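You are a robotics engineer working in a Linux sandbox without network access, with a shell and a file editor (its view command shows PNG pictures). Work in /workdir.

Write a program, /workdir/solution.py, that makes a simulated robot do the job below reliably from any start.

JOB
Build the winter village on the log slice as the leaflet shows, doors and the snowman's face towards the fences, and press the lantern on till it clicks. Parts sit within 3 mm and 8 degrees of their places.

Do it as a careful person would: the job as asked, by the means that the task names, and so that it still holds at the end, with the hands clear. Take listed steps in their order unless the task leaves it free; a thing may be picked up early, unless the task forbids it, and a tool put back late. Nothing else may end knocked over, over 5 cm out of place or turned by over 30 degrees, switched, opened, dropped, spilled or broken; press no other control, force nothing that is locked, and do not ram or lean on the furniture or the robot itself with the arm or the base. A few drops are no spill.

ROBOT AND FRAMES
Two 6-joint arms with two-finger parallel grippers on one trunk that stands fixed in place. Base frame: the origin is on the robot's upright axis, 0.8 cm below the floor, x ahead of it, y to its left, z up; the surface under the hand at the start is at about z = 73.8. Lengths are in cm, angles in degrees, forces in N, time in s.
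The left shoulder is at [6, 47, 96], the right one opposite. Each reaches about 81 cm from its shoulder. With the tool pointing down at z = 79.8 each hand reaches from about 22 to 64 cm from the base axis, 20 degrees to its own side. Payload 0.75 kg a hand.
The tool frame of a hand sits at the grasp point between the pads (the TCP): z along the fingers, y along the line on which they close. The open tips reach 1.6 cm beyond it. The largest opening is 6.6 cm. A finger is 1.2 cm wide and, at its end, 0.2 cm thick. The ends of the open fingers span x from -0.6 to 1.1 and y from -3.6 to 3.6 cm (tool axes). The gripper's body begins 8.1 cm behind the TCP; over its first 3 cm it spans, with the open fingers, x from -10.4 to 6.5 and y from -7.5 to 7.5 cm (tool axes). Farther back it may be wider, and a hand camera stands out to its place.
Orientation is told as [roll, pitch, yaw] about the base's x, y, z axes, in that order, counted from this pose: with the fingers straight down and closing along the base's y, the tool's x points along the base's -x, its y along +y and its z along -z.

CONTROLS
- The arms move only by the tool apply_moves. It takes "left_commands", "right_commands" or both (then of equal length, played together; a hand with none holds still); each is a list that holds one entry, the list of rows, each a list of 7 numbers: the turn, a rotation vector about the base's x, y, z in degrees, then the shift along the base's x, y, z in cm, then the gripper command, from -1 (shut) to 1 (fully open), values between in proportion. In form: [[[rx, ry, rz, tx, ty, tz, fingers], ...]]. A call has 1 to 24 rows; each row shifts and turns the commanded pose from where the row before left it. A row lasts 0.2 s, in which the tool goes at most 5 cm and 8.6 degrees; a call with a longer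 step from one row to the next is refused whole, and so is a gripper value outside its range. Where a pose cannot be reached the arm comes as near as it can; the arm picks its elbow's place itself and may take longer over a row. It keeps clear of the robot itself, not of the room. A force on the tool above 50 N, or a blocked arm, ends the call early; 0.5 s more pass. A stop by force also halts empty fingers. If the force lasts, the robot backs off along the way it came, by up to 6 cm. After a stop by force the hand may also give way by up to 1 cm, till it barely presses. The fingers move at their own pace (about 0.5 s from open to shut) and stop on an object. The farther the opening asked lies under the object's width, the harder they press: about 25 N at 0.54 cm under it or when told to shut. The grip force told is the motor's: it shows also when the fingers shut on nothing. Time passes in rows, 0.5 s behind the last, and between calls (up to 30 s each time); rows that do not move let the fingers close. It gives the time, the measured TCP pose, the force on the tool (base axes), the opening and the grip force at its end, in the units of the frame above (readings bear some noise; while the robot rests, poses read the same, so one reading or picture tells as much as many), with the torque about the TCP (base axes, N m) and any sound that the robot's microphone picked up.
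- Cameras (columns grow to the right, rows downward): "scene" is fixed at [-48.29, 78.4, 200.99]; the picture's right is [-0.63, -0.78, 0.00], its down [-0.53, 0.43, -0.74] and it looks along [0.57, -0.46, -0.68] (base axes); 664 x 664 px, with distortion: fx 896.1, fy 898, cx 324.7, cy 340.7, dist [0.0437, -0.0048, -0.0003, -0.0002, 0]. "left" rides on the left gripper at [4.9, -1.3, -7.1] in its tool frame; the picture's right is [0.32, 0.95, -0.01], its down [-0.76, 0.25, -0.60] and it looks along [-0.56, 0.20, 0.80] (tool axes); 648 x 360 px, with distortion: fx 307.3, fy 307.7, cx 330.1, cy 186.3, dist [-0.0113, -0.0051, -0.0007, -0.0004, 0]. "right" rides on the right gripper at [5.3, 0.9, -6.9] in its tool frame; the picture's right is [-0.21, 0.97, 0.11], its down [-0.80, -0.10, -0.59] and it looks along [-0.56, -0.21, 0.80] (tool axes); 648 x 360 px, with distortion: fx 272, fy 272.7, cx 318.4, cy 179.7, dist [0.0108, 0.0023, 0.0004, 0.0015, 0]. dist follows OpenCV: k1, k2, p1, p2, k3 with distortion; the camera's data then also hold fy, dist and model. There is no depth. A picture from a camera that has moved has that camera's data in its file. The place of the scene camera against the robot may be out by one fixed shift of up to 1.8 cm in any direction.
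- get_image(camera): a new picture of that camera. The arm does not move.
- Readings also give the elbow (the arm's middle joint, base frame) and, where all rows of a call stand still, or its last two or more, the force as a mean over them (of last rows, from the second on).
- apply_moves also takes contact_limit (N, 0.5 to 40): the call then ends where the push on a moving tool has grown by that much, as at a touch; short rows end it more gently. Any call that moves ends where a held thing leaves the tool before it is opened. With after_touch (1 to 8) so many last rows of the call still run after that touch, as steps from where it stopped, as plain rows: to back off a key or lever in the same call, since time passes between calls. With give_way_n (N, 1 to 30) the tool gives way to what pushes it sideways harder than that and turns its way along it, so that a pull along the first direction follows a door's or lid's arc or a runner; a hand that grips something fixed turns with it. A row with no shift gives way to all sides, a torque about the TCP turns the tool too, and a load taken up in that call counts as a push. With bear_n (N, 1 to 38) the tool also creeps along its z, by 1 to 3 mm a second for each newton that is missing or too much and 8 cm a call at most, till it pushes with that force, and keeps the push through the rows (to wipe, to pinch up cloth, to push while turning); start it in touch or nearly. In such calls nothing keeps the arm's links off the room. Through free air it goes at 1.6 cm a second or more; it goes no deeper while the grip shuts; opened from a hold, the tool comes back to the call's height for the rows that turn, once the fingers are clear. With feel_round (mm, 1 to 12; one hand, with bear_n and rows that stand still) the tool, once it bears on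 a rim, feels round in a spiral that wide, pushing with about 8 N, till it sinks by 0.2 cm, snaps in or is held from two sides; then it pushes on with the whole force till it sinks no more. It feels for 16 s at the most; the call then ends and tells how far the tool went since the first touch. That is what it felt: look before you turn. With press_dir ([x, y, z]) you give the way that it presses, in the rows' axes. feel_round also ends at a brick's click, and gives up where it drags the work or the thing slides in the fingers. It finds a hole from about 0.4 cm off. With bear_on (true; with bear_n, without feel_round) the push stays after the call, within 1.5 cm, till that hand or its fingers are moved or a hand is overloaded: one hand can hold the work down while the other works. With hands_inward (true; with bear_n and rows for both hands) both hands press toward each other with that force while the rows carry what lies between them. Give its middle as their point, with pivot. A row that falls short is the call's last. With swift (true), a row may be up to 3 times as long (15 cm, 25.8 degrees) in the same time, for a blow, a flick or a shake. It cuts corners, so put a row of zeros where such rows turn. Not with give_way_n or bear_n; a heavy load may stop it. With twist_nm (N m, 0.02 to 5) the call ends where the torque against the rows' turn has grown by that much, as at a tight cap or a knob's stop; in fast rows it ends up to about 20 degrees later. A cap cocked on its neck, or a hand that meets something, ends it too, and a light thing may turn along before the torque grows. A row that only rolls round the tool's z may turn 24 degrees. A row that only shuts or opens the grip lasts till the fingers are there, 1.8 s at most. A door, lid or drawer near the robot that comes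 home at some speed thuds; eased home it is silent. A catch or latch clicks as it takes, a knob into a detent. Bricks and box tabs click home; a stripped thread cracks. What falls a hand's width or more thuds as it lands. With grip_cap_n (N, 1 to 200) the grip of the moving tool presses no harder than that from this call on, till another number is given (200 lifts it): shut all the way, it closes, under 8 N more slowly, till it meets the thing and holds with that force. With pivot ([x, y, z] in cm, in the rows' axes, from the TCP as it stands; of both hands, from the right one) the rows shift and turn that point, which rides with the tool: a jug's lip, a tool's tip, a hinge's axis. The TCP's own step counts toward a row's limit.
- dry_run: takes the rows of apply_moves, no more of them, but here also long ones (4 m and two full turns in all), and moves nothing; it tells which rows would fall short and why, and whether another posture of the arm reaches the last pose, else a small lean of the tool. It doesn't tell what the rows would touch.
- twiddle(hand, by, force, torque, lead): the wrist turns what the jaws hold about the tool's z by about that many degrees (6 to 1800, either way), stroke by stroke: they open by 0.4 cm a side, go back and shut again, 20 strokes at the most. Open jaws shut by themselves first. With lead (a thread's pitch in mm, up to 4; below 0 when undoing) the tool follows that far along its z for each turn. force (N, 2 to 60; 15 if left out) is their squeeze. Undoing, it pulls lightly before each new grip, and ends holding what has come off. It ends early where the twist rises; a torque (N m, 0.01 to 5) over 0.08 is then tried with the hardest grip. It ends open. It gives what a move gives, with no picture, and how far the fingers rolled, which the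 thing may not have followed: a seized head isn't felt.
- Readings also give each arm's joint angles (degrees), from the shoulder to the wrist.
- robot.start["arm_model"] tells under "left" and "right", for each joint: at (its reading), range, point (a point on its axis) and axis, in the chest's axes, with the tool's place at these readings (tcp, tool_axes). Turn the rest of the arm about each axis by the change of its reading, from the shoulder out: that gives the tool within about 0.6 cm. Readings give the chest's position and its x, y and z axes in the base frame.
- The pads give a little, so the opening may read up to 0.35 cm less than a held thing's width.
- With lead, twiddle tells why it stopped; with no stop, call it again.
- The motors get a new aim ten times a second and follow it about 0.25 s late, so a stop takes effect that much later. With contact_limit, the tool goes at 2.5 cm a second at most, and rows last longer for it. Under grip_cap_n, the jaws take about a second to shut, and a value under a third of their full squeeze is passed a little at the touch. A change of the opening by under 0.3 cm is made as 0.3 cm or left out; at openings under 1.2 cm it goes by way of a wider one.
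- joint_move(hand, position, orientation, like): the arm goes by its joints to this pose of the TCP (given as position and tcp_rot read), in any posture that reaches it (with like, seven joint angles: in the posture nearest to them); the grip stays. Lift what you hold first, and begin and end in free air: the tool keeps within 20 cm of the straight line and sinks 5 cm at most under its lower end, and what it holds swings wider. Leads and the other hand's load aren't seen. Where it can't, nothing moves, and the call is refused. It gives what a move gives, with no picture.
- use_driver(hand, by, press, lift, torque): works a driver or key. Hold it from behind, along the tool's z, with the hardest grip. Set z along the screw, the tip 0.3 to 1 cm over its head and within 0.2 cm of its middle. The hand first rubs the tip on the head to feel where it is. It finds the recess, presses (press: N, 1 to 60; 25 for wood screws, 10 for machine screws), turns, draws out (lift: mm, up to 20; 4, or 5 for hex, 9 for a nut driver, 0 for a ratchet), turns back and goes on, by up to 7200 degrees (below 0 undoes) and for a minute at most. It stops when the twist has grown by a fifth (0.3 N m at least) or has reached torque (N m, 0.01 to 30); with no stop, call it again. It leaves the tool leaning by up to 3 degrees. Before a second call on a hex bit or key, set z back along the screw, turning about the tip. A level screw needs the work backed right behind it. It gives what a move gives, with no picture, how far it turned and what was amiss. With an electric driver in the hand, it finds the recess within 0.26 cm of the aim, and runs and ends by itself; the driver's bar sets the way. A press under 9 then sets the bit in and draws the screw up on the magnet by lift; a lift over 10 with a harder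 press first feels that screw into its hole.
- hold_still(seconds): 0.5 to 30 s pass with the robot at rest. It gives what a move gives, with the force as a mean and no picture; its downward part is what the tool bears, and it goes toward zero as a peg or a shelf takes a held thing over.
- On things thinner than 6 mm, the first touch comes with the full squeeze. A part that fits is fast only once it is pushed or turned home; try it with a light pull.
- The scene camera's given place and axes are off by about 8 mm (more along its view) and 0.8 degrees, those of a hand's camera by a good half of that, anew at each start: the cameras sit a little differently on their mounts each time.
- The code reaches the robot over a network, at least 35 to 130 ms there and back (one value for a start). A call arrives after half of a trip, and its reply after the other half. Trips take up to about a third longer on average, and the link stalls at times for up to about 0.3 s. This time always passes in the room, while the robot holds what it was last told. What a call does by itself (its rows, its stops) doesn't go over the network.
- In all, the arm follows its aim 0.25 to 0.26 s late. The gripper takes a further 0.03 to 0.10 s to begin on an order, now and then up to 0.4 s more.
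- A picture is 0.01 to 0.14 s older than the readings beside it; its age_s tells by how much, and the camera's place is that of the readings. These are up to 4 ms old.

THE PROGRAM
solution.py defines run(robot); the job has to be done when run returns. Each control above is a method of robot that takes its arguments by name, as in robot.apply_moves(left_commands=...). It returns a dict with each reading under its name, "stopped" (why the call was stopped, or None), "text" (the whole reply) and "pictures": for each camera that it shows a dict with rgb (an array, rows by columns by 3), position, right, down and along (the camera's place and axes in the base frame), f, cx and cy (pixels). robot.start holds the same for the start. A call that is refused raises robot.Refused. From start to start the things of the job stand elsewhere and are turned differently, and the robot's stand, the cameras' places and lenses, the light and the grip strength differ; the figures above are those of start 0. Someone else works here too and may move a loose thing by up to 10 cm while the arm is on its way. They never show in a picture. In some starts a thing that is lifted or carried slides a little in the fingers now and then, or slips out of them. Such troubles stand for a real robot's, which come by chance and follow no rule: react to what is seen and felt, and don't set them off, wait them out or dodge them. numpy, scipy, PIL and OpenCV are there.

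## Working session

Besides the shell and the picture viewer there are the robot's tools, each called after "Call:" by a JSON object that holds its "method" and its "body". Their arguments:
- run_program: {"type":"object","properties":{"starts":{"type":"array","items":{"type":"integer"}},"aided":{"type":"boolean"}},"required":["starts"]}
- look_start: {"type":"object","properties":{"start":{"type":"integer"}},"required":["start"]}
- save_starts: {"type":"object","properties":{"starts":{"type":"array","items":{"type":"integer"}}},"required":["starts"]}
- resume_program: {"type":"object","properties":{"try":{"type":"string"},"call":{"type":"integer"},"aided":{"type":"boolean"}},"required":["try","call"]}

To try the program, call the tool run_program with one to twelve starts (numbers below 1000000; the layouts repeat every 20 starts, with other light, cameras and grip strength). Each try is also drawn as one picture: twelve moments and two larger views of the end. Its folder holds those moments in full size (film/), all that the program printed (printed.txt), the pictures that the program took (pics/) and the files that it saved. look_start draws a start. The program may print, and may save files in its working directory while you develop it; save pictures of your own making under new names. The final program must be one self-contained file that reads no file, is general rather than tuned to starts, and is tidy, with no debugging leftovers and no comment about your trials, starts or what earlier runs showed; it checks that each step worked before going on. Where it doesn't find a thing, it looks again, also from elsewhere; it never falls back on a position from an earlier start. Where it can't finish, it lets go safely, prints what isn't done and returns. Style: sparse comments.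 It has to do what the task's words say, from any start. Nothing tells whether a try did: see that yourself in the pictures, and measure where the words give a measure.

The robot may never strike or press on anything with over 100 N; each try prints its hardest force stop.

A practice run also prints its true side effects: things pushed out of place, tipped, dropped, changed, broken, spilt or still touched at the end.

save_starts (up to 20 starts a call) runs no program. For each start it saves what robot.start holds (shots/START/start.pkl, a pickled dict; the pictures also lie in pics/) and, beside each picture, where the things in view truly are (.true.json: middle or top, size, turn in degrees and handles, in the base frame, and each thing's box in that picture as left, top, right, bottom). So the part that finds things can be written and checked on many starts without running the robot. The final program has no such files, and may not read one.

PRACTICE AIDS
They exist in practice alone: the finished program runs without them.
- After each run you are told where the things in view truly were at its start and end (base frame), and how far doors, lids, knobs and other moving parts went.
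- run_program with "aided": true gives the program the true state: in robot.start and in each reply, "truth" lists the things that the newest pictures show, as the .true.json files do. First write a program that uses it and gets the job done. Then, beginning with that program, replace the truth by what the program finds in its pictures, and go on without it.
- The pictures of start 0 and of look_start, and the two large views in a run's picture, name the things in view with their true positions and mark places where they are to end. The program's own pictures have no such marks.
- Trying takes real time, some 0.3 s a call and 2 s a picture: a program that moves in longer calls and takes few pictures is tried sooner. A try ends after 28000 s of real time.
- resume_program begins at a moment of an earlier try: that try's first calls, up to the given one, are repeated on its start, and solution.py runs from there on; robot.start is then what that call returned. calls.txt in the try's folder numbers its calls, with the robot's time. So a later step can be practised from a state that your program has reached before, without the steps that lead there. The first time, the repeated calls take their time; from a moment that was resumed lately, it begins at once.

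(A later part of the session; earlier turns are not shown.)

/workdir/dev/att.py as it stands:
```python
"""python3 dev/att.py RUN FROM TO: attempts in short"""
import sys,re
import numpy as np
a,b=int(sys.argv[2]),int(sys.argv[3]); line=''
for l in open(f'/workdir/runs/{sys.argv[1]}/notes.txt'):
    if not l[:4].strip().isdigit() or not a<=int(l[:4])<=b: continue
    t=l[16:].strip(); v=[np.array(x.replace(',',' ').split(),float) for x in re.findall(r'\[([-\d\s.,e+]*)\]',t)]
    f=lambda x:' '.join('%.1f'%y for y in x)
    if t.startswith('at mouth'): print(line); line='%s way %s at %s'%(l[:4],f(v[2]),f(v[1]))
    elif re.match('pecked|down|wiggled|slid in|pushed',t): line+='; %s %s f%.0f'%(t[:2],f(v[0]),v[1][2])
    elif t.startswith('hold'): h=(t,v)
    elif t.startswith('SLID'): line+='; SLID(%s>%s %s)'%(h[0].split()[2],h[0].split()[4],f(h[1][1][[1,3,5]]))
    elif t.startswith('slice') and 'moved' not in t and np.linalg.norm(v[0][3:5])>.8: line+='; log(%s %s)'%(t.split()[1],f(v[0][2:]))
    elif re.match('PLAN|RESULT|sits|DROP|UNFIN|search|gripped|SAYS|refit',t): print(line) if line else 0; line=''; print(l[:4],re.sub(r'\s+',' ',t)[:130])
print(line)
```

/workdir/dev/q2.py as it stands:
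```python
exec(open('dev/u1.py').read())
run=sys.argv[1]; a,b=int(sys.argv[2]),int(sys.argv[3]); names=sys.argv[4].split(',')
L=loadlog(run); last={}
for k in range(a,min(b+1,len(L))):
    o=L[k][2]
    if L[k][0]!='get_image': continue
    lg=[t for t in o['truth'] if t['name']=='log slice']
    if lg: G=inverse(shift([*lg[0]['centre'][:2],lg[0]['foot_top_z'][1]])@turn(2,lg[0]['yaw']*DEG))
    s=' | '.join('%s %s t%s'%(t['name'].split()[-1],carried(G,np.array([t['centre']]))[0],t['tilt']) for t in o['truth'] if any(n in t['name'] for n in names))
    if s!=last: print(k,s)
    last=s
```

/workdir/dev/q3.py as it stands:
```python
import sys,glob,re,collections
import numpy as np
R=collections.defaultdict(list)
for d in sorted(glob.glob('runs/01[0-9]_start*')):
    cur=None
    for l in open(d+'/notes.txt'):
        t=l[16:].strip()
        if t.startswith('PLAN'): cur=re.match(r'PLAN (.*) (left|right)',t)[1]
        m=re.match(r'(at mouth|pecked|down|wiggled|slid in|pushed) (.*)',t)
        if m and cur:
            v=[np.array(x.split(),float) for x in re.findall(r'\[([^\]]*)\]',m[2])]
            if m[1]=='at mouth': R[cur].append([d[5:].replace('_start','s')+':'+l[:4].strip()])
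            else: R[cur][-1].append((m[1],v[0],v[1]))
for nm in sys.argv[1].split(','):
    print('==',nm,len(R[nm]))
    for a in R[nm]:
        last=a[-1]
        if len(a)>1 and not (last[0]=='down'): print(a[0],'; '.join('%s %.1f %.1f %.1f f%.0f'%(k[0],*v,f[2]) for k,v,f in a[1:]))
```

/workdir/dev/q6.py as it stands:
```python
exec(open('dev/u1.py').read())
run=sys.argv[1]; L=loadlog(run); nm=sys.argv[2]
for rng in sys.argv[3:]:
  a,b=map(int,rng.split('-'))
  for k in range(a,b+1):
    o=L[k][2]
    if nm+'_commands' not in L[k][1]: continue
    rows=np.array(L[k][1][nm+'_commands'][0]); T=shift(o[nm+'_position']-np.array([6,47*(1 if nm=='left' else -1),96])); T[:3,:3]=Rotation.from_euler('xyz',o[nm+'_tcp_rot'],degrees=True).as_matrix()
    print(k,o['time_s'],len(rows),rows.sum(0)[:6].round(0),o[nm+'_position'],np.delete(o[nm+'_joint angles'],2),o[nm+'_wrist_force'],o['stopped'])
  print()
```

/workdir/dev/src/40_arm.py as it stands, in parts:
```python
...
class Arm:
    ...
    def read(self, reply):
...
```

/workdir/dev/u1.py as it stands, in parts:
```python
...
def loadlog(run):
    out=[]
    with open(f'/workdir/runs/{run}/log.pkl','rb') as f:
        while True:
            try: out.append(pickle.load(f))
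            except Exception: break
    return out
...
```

```bash
cd /workdir && python3 dev/att.py 013_start11 828 1160 | grep -v refit | uniq | cut -c1-200; python3 dev/q2.py 013_start11 828 1160 spruce | cut -c1-100 | head -40
```

```text
 828 search spruce 4 2.50 (array([46.58, 25.58, 74.93]), np.float64(0.07585642421956672))
 828 sits spruce [-78.32 78.78 -35.16] tilt 85.63 turned 7.23
 828 PLAN spruce left cost 13.14 grip 0 lean -85.00 rest
 843 search spruce 16 1.06 (array([39.59, 22.83, 77.39]), np.float64(0.07636333592898642))
 854 search spruce 4 0.95 (array([39.09, 23.12, 77.44]), np.float64(0.07633892596471198))
 854 sits spruce [ 20.86 -10.24 -11.76] tilt 76.69 turned 2.39
 854 PLAN spruce left cost 13.32 grip 0 lean -80.00 rest
 861 gripped 2.24 miss [-0.08 -0.44 -0.78] [-0.3 0.04 -0.22]
; SLID(0.58>0.60 0.8 0.3 -0.1)
 876 sits spruce [-79.46 -59.31 -36.04] tilt 86.07 turned 2.68
 876 PLAN spruce left cost 13.10 grip 0 lean -85.00 rest
 884 gripped 2.24 miss [-0.87 0.01 -1.05] [-0.87 0.44 0.16]
; SLID(0.55>0.60 0.2 0.3 -0.7)
 898 sits spruce [-190.92 -5.06 -35.58] tilt 85.35 turned 0.70
 898 PLAN spruce left cost 13.09 grip 0 lean -85.00 rest
 905 gripped 2.24 miss [ 0.33 0.74 -0.5 ] [ 0.25 1.27 -0.23]
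; SLID(0.49>0.61 0.5 -1.0 14.3)
 930 search spruce 16 2.27 (array([43.2 , 37.77, 74.96]), np.float64(0.07547478752981891))
 941 search spruce 4 2.02 (array([43.29, 37.65, 74.83]), np.float64(0.07099821335661306))
 941 sits spruce [-187.58 2.86 -37.41] tilt 86.00 turned 0.53
 941 UNFINISHED the spruce does not go into its place
 941 PLAN spruce left cost 13.15 grip 0 lean -85.00 rest
 949 gripped 2.24 miss [-0.08 -0.1 -0.86] [ 0.29 0.06 -0.02]
; SLID(0.55>0.59 -0.3 -1.1 11.7)
 963 sits spruce [-409.3 34.45 -36.19] tilt 86.23 turned 1.28
 963 PLAN spruce left cost 13.15 grip 0 lean -85.00 rest
 970 gripped 2.24 miss [-0.13 -0.72 -1.6 ] [-0.32 -0.16 -1.06]
; SLID(0.52>0.60 0.9 0.5 -0.3)
 984 sits spruce [-411.34 37.01 -35.42] tilt 85.35 turned 0.19
 984 PLAN spruce left cost 13.15 grip 0 lean -85.00 rest
 992 gripped 2.24 miss [-0.38 0.04 -2.09] [-0.49 0.91 0.74]
; SLID(0.52>0.57 0.3 0.1 -0.2)
1006 sits spruce [-411.73 36.55 -35.64] tilt 85.01 turned 0.42
1006 PLAN spruce left cost 13.14 grip 0 lean -85.00 rest
1013 gripped 2.24 miss [-0.38 0.28 -0.74] [-0.36 0.6 -0.25]
; SLID(0.54>0.59 -0.6 -0.1 -0.0)
1027 sits spruce [-409.1 36.76 -35.47] tilt 85.27 turned 0.36
1027 PLAN spruce left cost 13.14 grip 0 lean -85.00 rest
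1034 gripped 2.24 miss [ 0.49 -0.23 -0.54] [-0.15 0. -0.48]
; SLID(0.53>0.57 -0.3 0.1 -0.0)
1048 sits spruce [-411.27 35.53 -35.38] tilt 84.95 turned 1.35
1048 PLAN spruce left cost 13.15 grip 0 lean -85.00 rest
1055 gripped 2.24 miss [ 0.34 -0.32 -0.01] [-0.18 0.62 0.57]
; SLID(0.55>0.60 -1.3 -0.8 10.1); SLID(0.54>0.61 -2.6 -1.4 8.4)
1080 search spruce 16 1.91 (array([37.71, 34.05, 74.93]), np.float64(0.07651160041713652))
1091 search spruce 4 1.91 (array([37.69, 34.07, 74.94]), np.float64(0.07370563536101257))
1091 sits spruce [-364.34 -21.93 -35.73] tilt 85.66 turned 2.20
1091 PLAN spruce left cost 13.16 grip 0 lean -85.00 rest
1098 gripped 2.24 miss [ 0.12 -0.16 -0.44] [-0.02 -0.46 0.1 ]
; SLID(0.48>0.56 -2.8 -1.3 9.4)
1123 search spruce 16 2.27 (array([39.31, 37.12, 74.96]), np.float64(0.0758487591956822))
1134 search spruce 4 2.09 (array([39.21, 37.19, 75.01]), np.float64(0.07227516378452366))
1134 sits spruce [-400.47 -6.84 -35.1 ] tilt 85.52 turned 4.69
1134 PLAN spruce left cost 13.16 grip 0 lean -85.00 rest
1142 gripped 2.24 miss [ 0.68 -0.02 0.07] [0.18 0.74 0.73]
; SLID(0.41>0.56 -3.8 -1.1 9.6); SLID(0.55>0.63 -9.2 1.3 -12.6)
1156 sits spruce [-401.96 -11.79 -36.83] tilt 84.01 turned 4.74
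1156 UNFINISHED the spruce does not go into its place

828 spruce [-10.13  -4.08   1.4 ] t76 | spruce [-19.92   4.84  -1.  ] t85
864 spruce [-10.33  -4.1    5.1 ] t76 | spruce [-19.92   4.84  -1.  ] t85
867 spruce [-20.65  -9.21   2.  ] t87 | spruce [-19.92   4.84  -1.  ] t85
869 spruce [-20.64  -9.31  -0.4 ] t86 | spruce [-19.92   4.84  -1.  ] t85
874 spruce [-20.07  -8.95  -1.  ] t85 | spruce [-19.92   4.84  -1.  ] t85
887 spruce [-19.87  -9.03   2.7 ] t86 | spruce [-19.92   4.84  -1.  ] t85
889 spruce [-30.85  -4.05   2.1 ] t86 | spruce [-19.92   4.84  -1.  ] t85
891 spruce [-30.87  -3.85  -0.3 ] t87 | spruce [-19.92   4.84  -1.  ] t85
896 spruce [-31.21  -3.48  -1.  ] t86 | spruce [-19.92   4.84  -1.  ] t85
908 spruce [-31.19  -3.68   2.7 ] t85 | spruce [-19.92   4.84  -1.  ] t85
910 spruce [-30.97  -3.86   3.6 ] t87 | spruce [-19.92   4.84  -1.  ] t85
912 spruce [-31.04  -4.07   1.1 ] t86 | spruce [-19.92   4.84  -1.  ] t85
917 spruce [-30.97  -2.85  -1.  ] t85 | spruce [-19.92   4.84  -1.  ] t85
952 spruce [-31.16  -2.97   2.7 ] t86 | spruce [-19.92   4.84  -1.  ] t85
954 spruce [-30.76  -2.93   3.3 ] t86 | spruce [-19.92   4.84  -1.  ] t85
956 spruce [-30.66  -2.92   0.9 ] t87 | spruce [-19.92   4.84  -1.  ] t85
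961 spruce [-30.57  -2.81  -1.  ] t85 | spruce [-19.92   4.84  -1.  ] t85
973 spruce [-30.67  -2.82   2.7 ] t86 | spruce [-19.92   4.84  -1.  ] t85
975 spruce [-30.69  -2.62   2.1 ] t87 | spruce [-19.92   4.84  -1.  ] t85
977 spruce [-30.77  -2.83  -0.3 ] t86 | spruce [-19.92   4.84  -1.  ] t85
982 spruce [-30.81  -2.43  -1.  ] t85 | spruce [-19.92   4.84  -1.  ] t85
995 spruce [-30.8   -2.53   2.7 ] t86 | spruce [-19.92   4.84  -1.  ] t85
997 spruce [-30.58  -2.71   2.  ] t86 | spruce [-19.92   4.84  -1.  ] t85
999 spruce [-30.66  -2.92  -0.4 ] t86 | spruce [-19.92   4.84  -1.  ] t85
1004 spruce [-30.8   -2.53  -1.  ] t85 | spruce [-19.92   4.84  -1.  ] t85
1016 spruce [-30.81  -2.43   2.6 ] t88 | spruce [-19.92   4.84  -1.  ] t85
1018 spruce [-30.86  -2.94   1.9 ] t87 | spruce [-19.92   4.84  -1.  ] t85
1020 spruce [-30.59  -2.61  -0.2 ] t88 | spruce [-19.92   4.84  -1.  ] t85
1025 spruce [-30.6   -2.51  -1.  ] t85 | spruce [-19.92   4.84  -1.  ] t85
1037 spruce [-30.69  -2.62   2.7 ] t86 | spruce [-19.92   4.84  -1.  ] t85
1039 spruce [-30.58  -2.71   2.1 ] t86 | spruce [-19.92   4.84  -1.  ] t85
1041 spruce [-30.67  -2.82  -0.3 ] t86 | spruce [-19.92   4.84  -1.  ] t85
1046 spruce [-30.79  -2.63  -1.  ] t85 | spruce [-19.92   4.84  -1.  ] t85
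1058 spruce [-30.79  -2.63   2.7 ] t86 | spruce [-19.92   4.84  -1.  ] t85
1060 spruce [-30.66  -2.92   3.1 ] t85 | spruce [-19.92   4.84  -1.  ] t85
1062 spruce [-30.65  -3.02   1.8 ] t82 | spruce [-19.92   4.84  -1.  ] t85
1067 spruce [-26.17  -8.38  -1.  ] t85 | spruce [-19.92   4.84  -1.  ] t85
1101 spruce [-26.05  -8.57   2.6 ] t86 | spruce [-19.92   4.84  -1.  ] t85
1103 spruce [-28.72  -8.05   3.3 ] t83 | spruce [-19.92   4.84  -1.  ] t85
1105 spruce [-28.74  -7.85   0.9 ] t83 | spruce [-19.92   4.84  -1.  ] t85
```

```bash
cd /workdir && cat > dev/q7.py <<'E'
import sys,glob,re,collections
import numpy as np
np.set_printoptions(precision=2,suppress=True,linewidth=190)
M=[];Z=collections.defaultdict(list);A=collections.defaultdict(list)
for d in sorted(glob.glob(f'runs/{sys.argv[1]}_start*')):
    mets=[];prev=None
    for l in open(d+'/notes.txt'):
        t=l[16:].strip()
        if t.startswith('UNFIN'): break
        if t.startswith('slice') and 'moved' not in t: mets.append(float(t.split()[1]))
        if t.startswith('at mouth') and not (d.endswith('t10') and int(l[:4])>850): M.append((max(mets[-3:]),min(mets[-3:]),d[5:],l[:4]))
        if t.startswith('RESULT'): A[' '.join(t.split()[1:-2])].append(int(t.split()[-1]))
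        m=re.match(r'sits (.*) \[(.*)\] tilt (\S+) turned (\S+)',t)
        if m and t!=prev:
            v=np.array(m[2].split(),float)
            if np.linalg.norm(v)<7: Z[m[1]].append([np.linalg.norm(v[:2]),v[2],float(m[3]),float(m[4])])
        prev=t
print(sorted(M)[:12],len(M))
for k,v in Z.items(): v=np.array(v); print(k,len(v),'xy',np.quantile(v[:,0],[.5,1]),'z',np.quantile(v[:,1],[0,.5,1]),'tilt',v[:,2].max(),'turn',v[:,3].max(),'attempts',''.join(map(str,A[k])))
E
python3 dev/q7.py 013
```

```text
[(0.22, 0.19, '013_start7', ' 844'), (0.42, 0.37, '013_start18', ' 805'), (0.42, 0.37, '013_start18', ' 812'), (0.44, 0.0, '013_start1', ' 309'), (0.48, 0.41, '013_start18', ' 820'), (0.49, 0.35, '013_start18', ' 828'), (0.53, 0.35, '013_start18', ' 776'), (0.53, 0.44, '013_start18', ' 846'), (0.54, 0.35, '013_start10', ' 648'), (0.54, 0.44, '013_start18', ' 837'), (0.55, 0.35, '013_start10', ' 638'), (0.56, 0.47, '013_start18', ' 971')] 361
fence 24 xy [0.47 0.97] z [0.24 0.43 0.98] tilt 0.9 turn 0.38 attempts 000000100000000000000001
cottage 12 xy [0.26 0.54] z [-0.91 -0.51 -0.08] tilt 1.54 turn 0.75 attempts 001100001010
church 15 xy [0.55 0.88] z [-0.65 -0.45  0.18] tilt 1.96 turn 0.84 attempts 000001000010
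tower 12 xy [0.46 1.1 ] z [-1.38 -1.12 -0.55] tilt 0.28 turn 0.81 attempts 00000000099000
brown roof 12 xy [0.76 1.22] z [-0.44 -0.2   0.39] tilt 1.05 turn 0.88 attempts 310210300400
blue roof 12 xy [0.6  0.88] z [-0.57 -0.42 -0.08] tilt 1.23 turn 0.58 attempts 000100002170
spire 12 xy [0.52 1.36] z [-1.37 -0.84 -0.15] tilt 1.14 turn 3.02 attempts 000100100100
snowman body 12 xy [0.23 0.39] z [-1.24 -0.7  -0.01] tilt 1.59 turn 3.2 attempts 003010100010
snowman head 12 xy [0.51 0.97] z [-1.5  -0.96 -0.61] tilt 1.44 turn 3.35 attempts 000000001100
hat 12 xy [0.61 1.21] z [-1.51 -1.15 -0.85] tilt 1.54 turn 1.26 attempts 000000002100
lamp post 16 xy [0.58 5.06] z [-0.88 -0.61  1.09] tilt 11.45 turn 2.24 attempts 00000016002000
lantern 23 xy [0.53 4.23] z [-1.24 -0.03  2.14] tilt 2.44 turn 2.23 attempts 0020290010010
fir 19 xy [0.7  1.21] z [-1.13  0.88  2.11] tilt 6.87 turn 2.96 attempts 01020901000002810702013
spruce 9 xy [0.58 4.19] z [0.63 0.96 1.9 ] tilt 3.55 turn 1.57 attempts 00200999999920530109002111020
```

```bash
cd /workdir && (python3 dev/att.py 013_start7 337 425; python3 dev/att.py 013_start6 449 505;  python3 dev/att.py 013_start0 256 305; python3 dev/att.py 013_start18 258 305; python3 dev/att.py 013_start18 469 545; python3 dev/att.py 013_start10 376 425) | grep -v sits| cut -c1-200
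```

```text
 345 gripped 4.33 miss [-0.94 0.3 0.65] [-0.96 0.74 0.86]

 354 way -1.0 -1.0 at -0.3 0.1 4.6; sl 0.1 -0.2 -1.9 f4; pu -2.7 0.4 -0.2 f4
 362 way -1.0 -1.0 at 0.3 0.5 5.2; sl -1.7 -0.2 -0.6 f6; pu -2.2 -1.2 -0.5 f5
 370 way -1.0 -1.0 at -0.1 0.5 3.6; sl -0.6 -0.8 -1.1 f2; pu -2.7 -0.2 -0.5 f3
 379 way -1.0 -1.0 at -0.2 0.5 2.9; sl -0.7 -0.9 -1.1 f6; pu -3.4 -2.5 -0.4 f4
 387 way -1.0 -1.0 at 0.0 0.5 3.6; sl -1.8 -1.4 -0.9 f4
 394 way -1.0 -1.0 at 0.3 0.1 2.2; sl -0.5 -2.4 -0.4 f4; pu -3.8 -2.2 -0.5 f3
 402 way -1.0 -1.0 at 0.4 0.8 4.0; sl -1.7 -1.3 -0.5 f6
 409 way -1.0 -1.0 at 0.5 0.1 3.8; sl -0.1 -0.6 -3.8 f6; do 1.2 0.7 -0.0 f2
 412 RESULT blue roof attempt 7
 418 PLAN spire left cost 2.54 grip 0 lean 10.00
 425 gripped 2.75 miss [-0.32 0.18 1.29] [-0.08 0.32 2.49]

 455 gripped 4.70 miss [-0.7 -0.64 -1.21] [-0.17 -0.4 -0.32]

 465 way -1.0 1.0 at -0.7 -1.0 1.9; sl -1.8 1.5 -1.8 f13
 472 way -1.0 1.0 at 0.3 -0.3 5.6; sl -1.7 1.6 -1.3 f11
 480 way 1.0 1.0 at 0.3 -0.4 3.3; sl 0.9 2.1 -1.1 f15; pu 0.8 2.1 -1.2 f13
 488 way 1.0 1.0 at 0.6 -1.1 4.4; sl 0.7 4.6 -0.5 f12; pu 2.2 3.9 -0.3 f6
 496 way -1.0 -1.0 at -0.3 -0.1 5.8; sl -1.2 -0.8 -1.4 f6; pu -1.2 -1.5 -1.1 f6; wi 0.4 -0.4 -3.4 f4; do 0.4 -0.0 -0.4 f1
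 501 RESULT brown roof attempt 4

 263 gripped 4.70 miss [-1.41 -0.06 -0.8 ] [-1.96 -0.13 -0.44]
; log(0.77 -0.0 -0.3 -1.1 -0.7)
 273 way -1.0 1.0 at -0.4 0.1 4.1; sl -0.6 1.4 -2.0 f5; pu -1.8 2.8 -0.6 f-1
 281 way -1.0 1.0 at 0.7 -0.7 4.3; sl -1.4 1.8 -1.0 f7
 288 way -1.0 -1.0 at 0.6 1.0 4.8; sl -3.3 -0.7 -1.1 f11; pu -3.2 -1.0 -1.1 f11
 297 way -1.0 -1.0 at 0.8 1.3 3.5; sl -0.2 0.3 -2.1 f8; pu -0.4 0.2 -2.1 f8; wi -0.0 0.4 -4.6 f2; do 0.1 0.4 -0.4 f4
 302 RESULT brown roof attempt 3

 266 gripped 4.74 miss [-0.03 -0.58 -0.38] [-0.93 -1.83 -0.43]
; log(0.84 -0.3 0.6 -1.3 -0.7); SLID(0.84>0.92 0.3 0.3 -0.4)
 276 way 1.0 1.0 at 0.3 -0.8 1.7; sl -2.2 4.7 1.0 f10; pu 0.4 5.3 0.1 f7
 285 way 1.0 1.0 at -1.6 1.1 5.1; sl -0.1 1.5 -1.2 f4; pu 0.2 4.2 -0.2 f12
 294 way -1.0 -1.0 at 0.1 0.0 1.8; sl -2.9 -0.3 -0.3 f6; pu -3.1 -3.0 -0.8 f6
 303 way -1.0 -1.0 at -0.6 1.6 2.6; sl -1.9 -0.2 -0.9 f5; pu -2.2 -3.2 -4.7 f4
 477 gripped 1.07 miss [-0.42 1.68 -1.94] [0.8 1.42 0.26]

 487 way 0.6 0.8 at -0.1 1.6 2.5; sl 1.0 1.2 -1.2 f10; pu 1.4 1.3 -1.3 f10; wi 1.5 1.0 -1.6 f1
 497 way 0.6 0.8 at 1.6 0.6 3.9; sl 0.7 1.2 -0.9 f8; pu 1.3 1.0 -1.4 f8; wi 1.2 0.6 -1.6 f-1; log(0.68 -0.6 -0.3 -1.2 0.5)
 507 way 0.8 -0.6 at 0.8 -0.2 2.8; sl 1.3 1.8 -1.1 f8; pu 1.6 1.6 -1.1 f9; log(0.61 0.8 0.8 0.8 -0.3); log(0.68 -0.6 -0.6 -0.8 0.4)
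 515 way 0.8 -0.6 at -1.1 0.7 4.5; sl 0.7 0.5 -1.6 f8; pu 1.7 1.0 -1.7 f10; log(0.62 0.8 1.4 0.0 -0.2); log(0.71 -0.5 -0.7 -0.7 0.0)
 523 way -0.6 -0.8 at 0.8 0.2 3.4; sl -0.2 0.0 -1.9 f7; pu -2.0 -2.7 -0.5 f6; log(0.65 0.4 0.7 0.8 -0.2); log(0.73 -0.4 -0.6 -0.7 0.1)
 532 way -0.6 -0.8 at 0.8 0.3 3.1; sl -0.5 -0.7 -1.2 f6; pu 1.8 -1.4 -0.7 f5
 541 way -0.8 0.6 at 0.3 1.6 4.1; sl 0.2 0.4 -4.3 f4; do 0.6 0.3 -0.4 f3
 544 RESULT lamp post attempt 6

 383 gripped 3.31 miss [0.78 0.02 1.43] [ 0.61 -0.1 1.37]
; log(0.65 -0.2 -1.0 -0.5 0.3); SLID(0.61>0.70 2.0 0.3 -0.1)
 393 way -0.9 0.4 at 0.3 -1.5 2.2; sl -1.6 2.5 -0.5 f6
 400 way -0.9 0.4 at -0.8 -0.1 5.1; sl -0.6 1.0 -2.0 f7; pu -1.2 2.4 -2.1 f11; log(0.65 -0.1 0.9 1.4 0.4)
 408 way 0.4 0.9 at 0.8 -0.3 4.8; sl 0.1 1.9 -1.9 f7; pu -0.2 2.1 -2.0 f8
 416 way 0.4 0.9 at 0.2 -0.1 6.4; sl -0.3 0.8 -5.3 f4; do 0.3 1.0 -0.7 f-4
 419 RESULT snowman body attempt 3
 425 PLAN snowman head right cost 2.21 grip 0 lean 20.00
```

```bash
cd /workdir && grep -n -i -B2 -A14 "def entries" dev/src_v1/*.py | cut -c1-190 | head -40; python3 - <<'E'
import re
s=open('/workdir/dev/q3.py').read().replace("if len(a)>1 and not (last[0]=='down')","if len(a)>1 and (last[0]=='down')")
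import sys; sys.argv=['','blue roof,brown roof']; exec(s)
E
```

```text
dev/src_v1/55_plan.py-40-
dev/src_v1/55_plan.py-41-
dev/src_v1/55_plan.py:42:def entries(arm, place, pose):
dev/src_v1/55_plan.py-43-    """The ways in which a part may slide into its place, each with the tilt that lowers its leading corner."""
dev/src_v1/55_plan.py-44-    kind = KINDS[place.name]
dev/src_v1/55_plan.py-45-    outward = unit((pose[:3, 3] - arm.shoulder) @ pose[:3, :2])
dev/src_v1/55_plan.py-46-    if kind.round:
dev/src_v1/55_plan.py-47-        ways = turn(2, np.array([30, -60, 120, -150]) * DEG)[:, :2, :2] @ outward
dev/src_v1/55_plan.py-48-        tilts = ways * 4 * DEG * (place.base is None)
dev/src_v1/55_plan.py-49-    else:
dev/src_v1/55_plan.py-50-        ways = grid([place.side] if place.side else [-1, 1], [-1, 1])
dev/src_v1/55_plan.py-51-        ways = ways[np.argsort(-ways @ outward)]
dev/src_v1/55_plan.py-52-        tilts = ways * np.clip(0.15 / kind.joint, 3 * DEG, 6 * DEG)
dev/src_v1/55_plan.py-53-    return [(np.r_[way, 0], np.r_[-tilt[1], tilt[0], 0]) for way, tilt in zip(ways, tilts)]
dev/src_v1/55_plan.py-54-
dev/src_v1/55_plan.py-55-
dev/src_v1/55_plan.py-56-def entry_costs(arm, relief, place, S):
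== blue roof 29
010s2:385 s -0.5 1.0 -5.8 f8; d -0.4 -0.7 0.7 f-3
013s0:328 s -1.1 -1.5 -5.8 f4; d 0.7 0.2 -0.5 f2
013s1:279 s -0.7 -0.4 -1.9 f4; p -1.7 -2.0 -2.4 f2; d 0.0 -0.3 -0.3 f2
013s10:338 s -0.8 1.2 -5.8 f5; d 2.0 0.3 0.1 f7
013s11:356 s -0.8 0.4 -5.7 f7; d 0.4 -0.1 0.6 f-1
013s14:385 s -1.3 -1.9 -4.3 f4; d -0.6 0.5 0.3 f4
013s15:360 s -1.3 -0.4 -3.8 f3; d -0.8 -0.1 -0.3 f2
013s18:330 s -1.4 1.5 -5.2 f7; d 0.1 0.7 -0.9 f8
013s3:320 s 0.2 1.2 -1.9 f8; p -0.1 1.3 -2.0 f7; w 1.2 -0.1 -4.2 f4; d 2.9 0.1 1.1 f-1
013s4:337 s -0.8 -1.2 -4.0 f5; d 1.2 0.1 0.5 f4
013s6:532 s -0.5 -2.0 -4.5 f5; d 1.1 -0.3 -0.2 f1
013s7:409 s -0.1 -0.6 -3.8 f6; d 1.2 0.7 -0.0 f2
013s9:316 s -0.8 0.6 -1.9 f7; p -1.6 1.7 -4.2 f4; d -0.6 1.4 0.1 f-2
== brown roof 29
010s0:797 s -0.3 1.4 -5.5 f2; d -0.1 0.6 0.0 f0
010s2:349 s -0.9 -0.4 -1.7 f5; w -0.5 1.2 -3.9 f-5; d -2.4 4.1 6.8 f10
010s2:358 s -2.3 -0.9 -0.9 f10; w -0.1 0.1 -4.2 f-5; d 0.2 0.9 -0.7 f7
013s0:297 s -0.2 0.3 -2.1 f8; p -0.4 0.2 -2.1 f8; w -0.0 0.4 -4.6 f2; d 0.1 0.4 -0.4 f4
013s1:251 s -1.2 0.6 -4.2 f4; d -0.5 0.0 0.1 f-1
013s10:311 s -2.1 -0.9 -4.7 f5; d -1.1 0.4 0.8 f2
013s11:290 s -1.4 -0.9 -1.5 f6; p -1.7 -0.8 -1.7 f12; w -0.4 0.4 -3.4 f-3; d 0.1 -0.4 -0.1 f4
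013s14:359 s 0.7 1.6 -4.8 f3; d -0.3 1.0 -0.3 f-4
013s15:304 s -2.8 2.8 -4.5 f5; d -1.2 2.8 0.7 f0
013s18:303 s -1.9 -0.2 -0.9 f5; p -2.2 -3.2 -4.7 f4; d -0.1 -0.4 0.2 f1
013s3:292 s 1.1 1.2 -4.9 f3; d -0.3 0.0 -0.7 f2
013s4:266 s -1.6 0.4 -1.5 f6; p -2.5 0.5 -4.9 f10; d -1.5 1.3 0.4 f2
013s6:496 s -1.2 -0.8 -1.4 f6; p -1.2 -1.5 -1.1 f6; w 0.4 -0.4 -3.4 f4; d 0.4 -0.0 -0.4 f1
013s9:289 s -1.9 -1.5 -4.0 f6; d -0.4 -0.5 0.1 f4
```

```bash
cd /workdir && python3 dev/q6.py 013_start1 right 538-561; grep -h "right [0-9] \|left [0-9] " runs/013*/notes.txt | cut -c17-80; python3 - <<'E'
exec(open('dev/u1.py').read())
for run in ('013_start0','013_start4','013_start9','013_start15'):
    L=loadlog(run)
    for nm in ('left','right'):
        q=np.array([np.delete(o[nm+'_joint angles'],2) for n,k,o in L if n=='apply_moves']); print(run,nm,q.min(0),q.max(0))
E
```

```text
538 845.3 13 [-0. -0.  0. -0.  0. -1.] [55.42, -3.01, 80.35] [ 39.8  60.4  43.2   7.9  53.1 153.9] [-11.9, -10.2, 1.3] None
539 847.8 9 [ 2.  4. -0.  1. -0. -0.] [55.88, -3.11, 80.05] [ 38.3  64.4  35.8  11.7  58.9 152.4] [-19.9, -14.0, 1.8] None
541 849.3 3 [0. 0. 0. 0. 0. 0.] [55.88, -3.11, 80.05] [ 38.3  64.3  35.8  11.8  58.9 152.5] [-11.5, -8.5, 1.9] None
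542 851.1 6 [ 1. -2. -0.  0. -0. 10.] [56.02, -3.1, 87.16] [ 38.3  60.9  29.   10.6  68.5 154.5] [-1.0, -1.5, -6.9] None
543 856.6 24 [-29. -55. 150.  -1.  -3.   0.] [54.63, -5.86, 87.99] [ 36.2  56.6  35.   13.7  73.4 -11. ] [14.9, 10.8, -2.0] None
544 858.4 6 [ -3. -10.  27.  -0.  -0.  -0.] [54.5, -6.24, 88.13] [ 35.6  56.1  35.7  14.6  74.  -41.1] [20.4, 13.9, 1.0] None
546 861.8 13 [ -5.   1. -65.  -3.   4.  -3.] [52.06, -2.8, 87.25] [ 47.1  57.7  33.9 -10.9  73.3  39.6] [7.4, 7.6, 3.8] None
548 865.6 15 [ 3.  0. 81.  3. -9.  9.] [54.96, -11.91, 94.26] [ 29.7  51.5  32.7  18.2  87.3 -59.7] [22.9, 13.4, 2.1] None
550 867.6 6 [ -0.   1. -10.  -2.   1.  -1.] [53.3, -11.51, 93.62] [ 31.5  44.4  47.2  16.6  78.  -50. ] [20.9, 12.2, 2.1] None
552 870.3 10 [-11.   6. -40.  -4.   5.   2.] [48.75, -6.62, 97.87] [43.1 48.4 29.8  0.8 93.1  3.4] [-16.5, -17.0, -7.2] None
554 873.1 10 [  2. -10. -41.  -2.   5.  -4.] [46.71, -1.76, 93.68] [ 52.7  51.2  33.9 -14.6  84.2  53.7] [-3.7, -5.3, 2.3] None
556 878.1 21 [  52.   29. -110.    9.   -5.    6.] [55.5, -6.11, 96.15] [ 36.2  52.9  27.3  11.   79.1 156.8] [-0.3, 0.0, -6.4] None
558 884.9 24 [-10. -59. 153.   2.  -2.  -8.] [57.04, -8.25, 90.76] [ 29.9  67.2  10.6  24.1  88.7 -14. ] [-0.1, 0.3, 0.9] None
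559 887.1 8 [  3. -20.  39.   0.  -1.  -2.] [57.42, -8.88, 89.43] [ 28.2  69.2   9.9  27.5  89.  -60.3] [1.6, 1.0, 4.1] None
561 889.0 6 [ -3.  -1. -10.  -1.   3.   2.] [56.23, -6.23, 90.83] [ 33.   70.7   2.8  19.9  90.1 -45.8] [29.3, 18.6, 11.2] None

left 9 [-0.    0.43 -0.16  3.44  0.85  4.57] [45.53  5.03 77.42]
right 9 [-0.16  0.82 -0.64 -0.18  2.81 -1.02] [44.59  4.22 77.33
left 9 [ 0.01 -0.18  0.41  0.81 -2.56  2.83] [47.68  3.48 76.18]
right 9 [ 0.13 -0.21  0.36 -1.01 -1.62 -1.95] [47.34  3.1  76.2 
left 9 [-0.01  0.08  0.1  -1.05  1.83  0.66] [43.25  8.   75.56]
right 9 [-0.47 -0.18  0.3   1.41  1.49 -4.92] [43.55  8.38 75.57
left 9 [ 0.    0.14  0.34 -3.38 -2.11  1.77] [39.81  9.26 76.15]
right 9 [-0.67 -0.43  0.52  0.13  0.24  3.13] [40.11  9.72 76.16
left 9 [-0.    0.26 -0.05  1.65  0.02 -1.84] [55.25  4.16 76.27]
right 9 [ 0.55 -0.18  0.54 -2.44  0.04  1.51] [54.85  3.48 76.33
left 9 [-0.    0.01 -0.12  0.78  0.11 -0.23] [47.75 -3.53 76.97]
right 9 [-0.74  0.07 -0.18  2.26 -0.09 -2.76] [47.75 -3.54 76.99
left 9 [-0.01 -0.13 -0.05 -2.3   1.09 -4.38] [44.7   8.15 77.04]
right 9 [-0.05  0.44 -0.35 -0.59  1.91 -2.87] [45.22  8.73 76.89
left 9 [-0.   -0.09 -0.08  1.26  0.95  1.27] [40.81 12.07 76.77]
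right 9 [ 0.18 -0.12 -0.27  1.13 -1.23 -1.96] [40.95 12.18 76.77
left 9 [-0.    0.26 -0.05 -6.14  0.14 -0.25] [50.18  0.82 77.4 ]
right 9 [ 0.21 -0.07 -0.05 -2.23  0.33  1.88] [51.7   2.25 77.44
left 9 [ 0.    0.61 -0.57  2.94  1.37  2.51] [46.11 -1.79 77.29]
right 9 [ 0.62 -0.04 -0.28 -1.54  0.1  -4.05] [45.47 -2.48 77.34
left 9 [-0.   -0.2   0.26 -2.29 -0.48  2.08] [49.49 11.83 76.17]
right 9 [ 0.93 -0.04 -0.05 -2.4  -1.91 -3.12] [50.19 12.54 76.18
left 9 [-0.   -0.04 -0.29 -2.73 -1.63  0.2 ] [45.93 15.18 76.34]
right 9 [-0.56  0.13 -0.12  1.56 -2.41 -3.4 ] [46.6  16.08 76.24
013_start0 left [  -8.8  -22.8   25.7  -76.8   13.9 -149.7] [ 64.9  60.4 148.7  28.5 112.4 144.8]
013_start0 right [  -7.7  -23.4   23.   -28.3   18.6 -141. ] [ 70.2  63.1 131.6  41.9 112.  149.5]
013_start4 left [  -7.4  -22.8   19.9  -36.9   18.6 -146.4] [ 63.3  64.7 132.4  45.3 104.  150.7]
013_start4 right [  -7.6  -22.5   21.3  -66.7   25.5 -155.8] [ 62.1  61.  122.4  31.1 104.6 151.6]
013_start9 left [ -28.   -22.9   41.2  -41.    18.5 -147.2] [ 61.3  65.8 152.   23.2 100.8 146.4]
013_start9 right [  -7.6  -23.3   22.2  -44.9   24.9 -150.2] [ 72.4  70.6 118.   51.9  96.9 152.3]
013_start15 left [  -7.4  -22.3   22.6  -26.9   26.2 -154.4] [ 64.2  66.6 120.7  57.2 110.1 150.1]
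013_start15 right [  -7.3  -22.6   22.   -34.2   14.6 -143.5] [ 65.3  60.  148.2  24.9 110.1 141.2]
```

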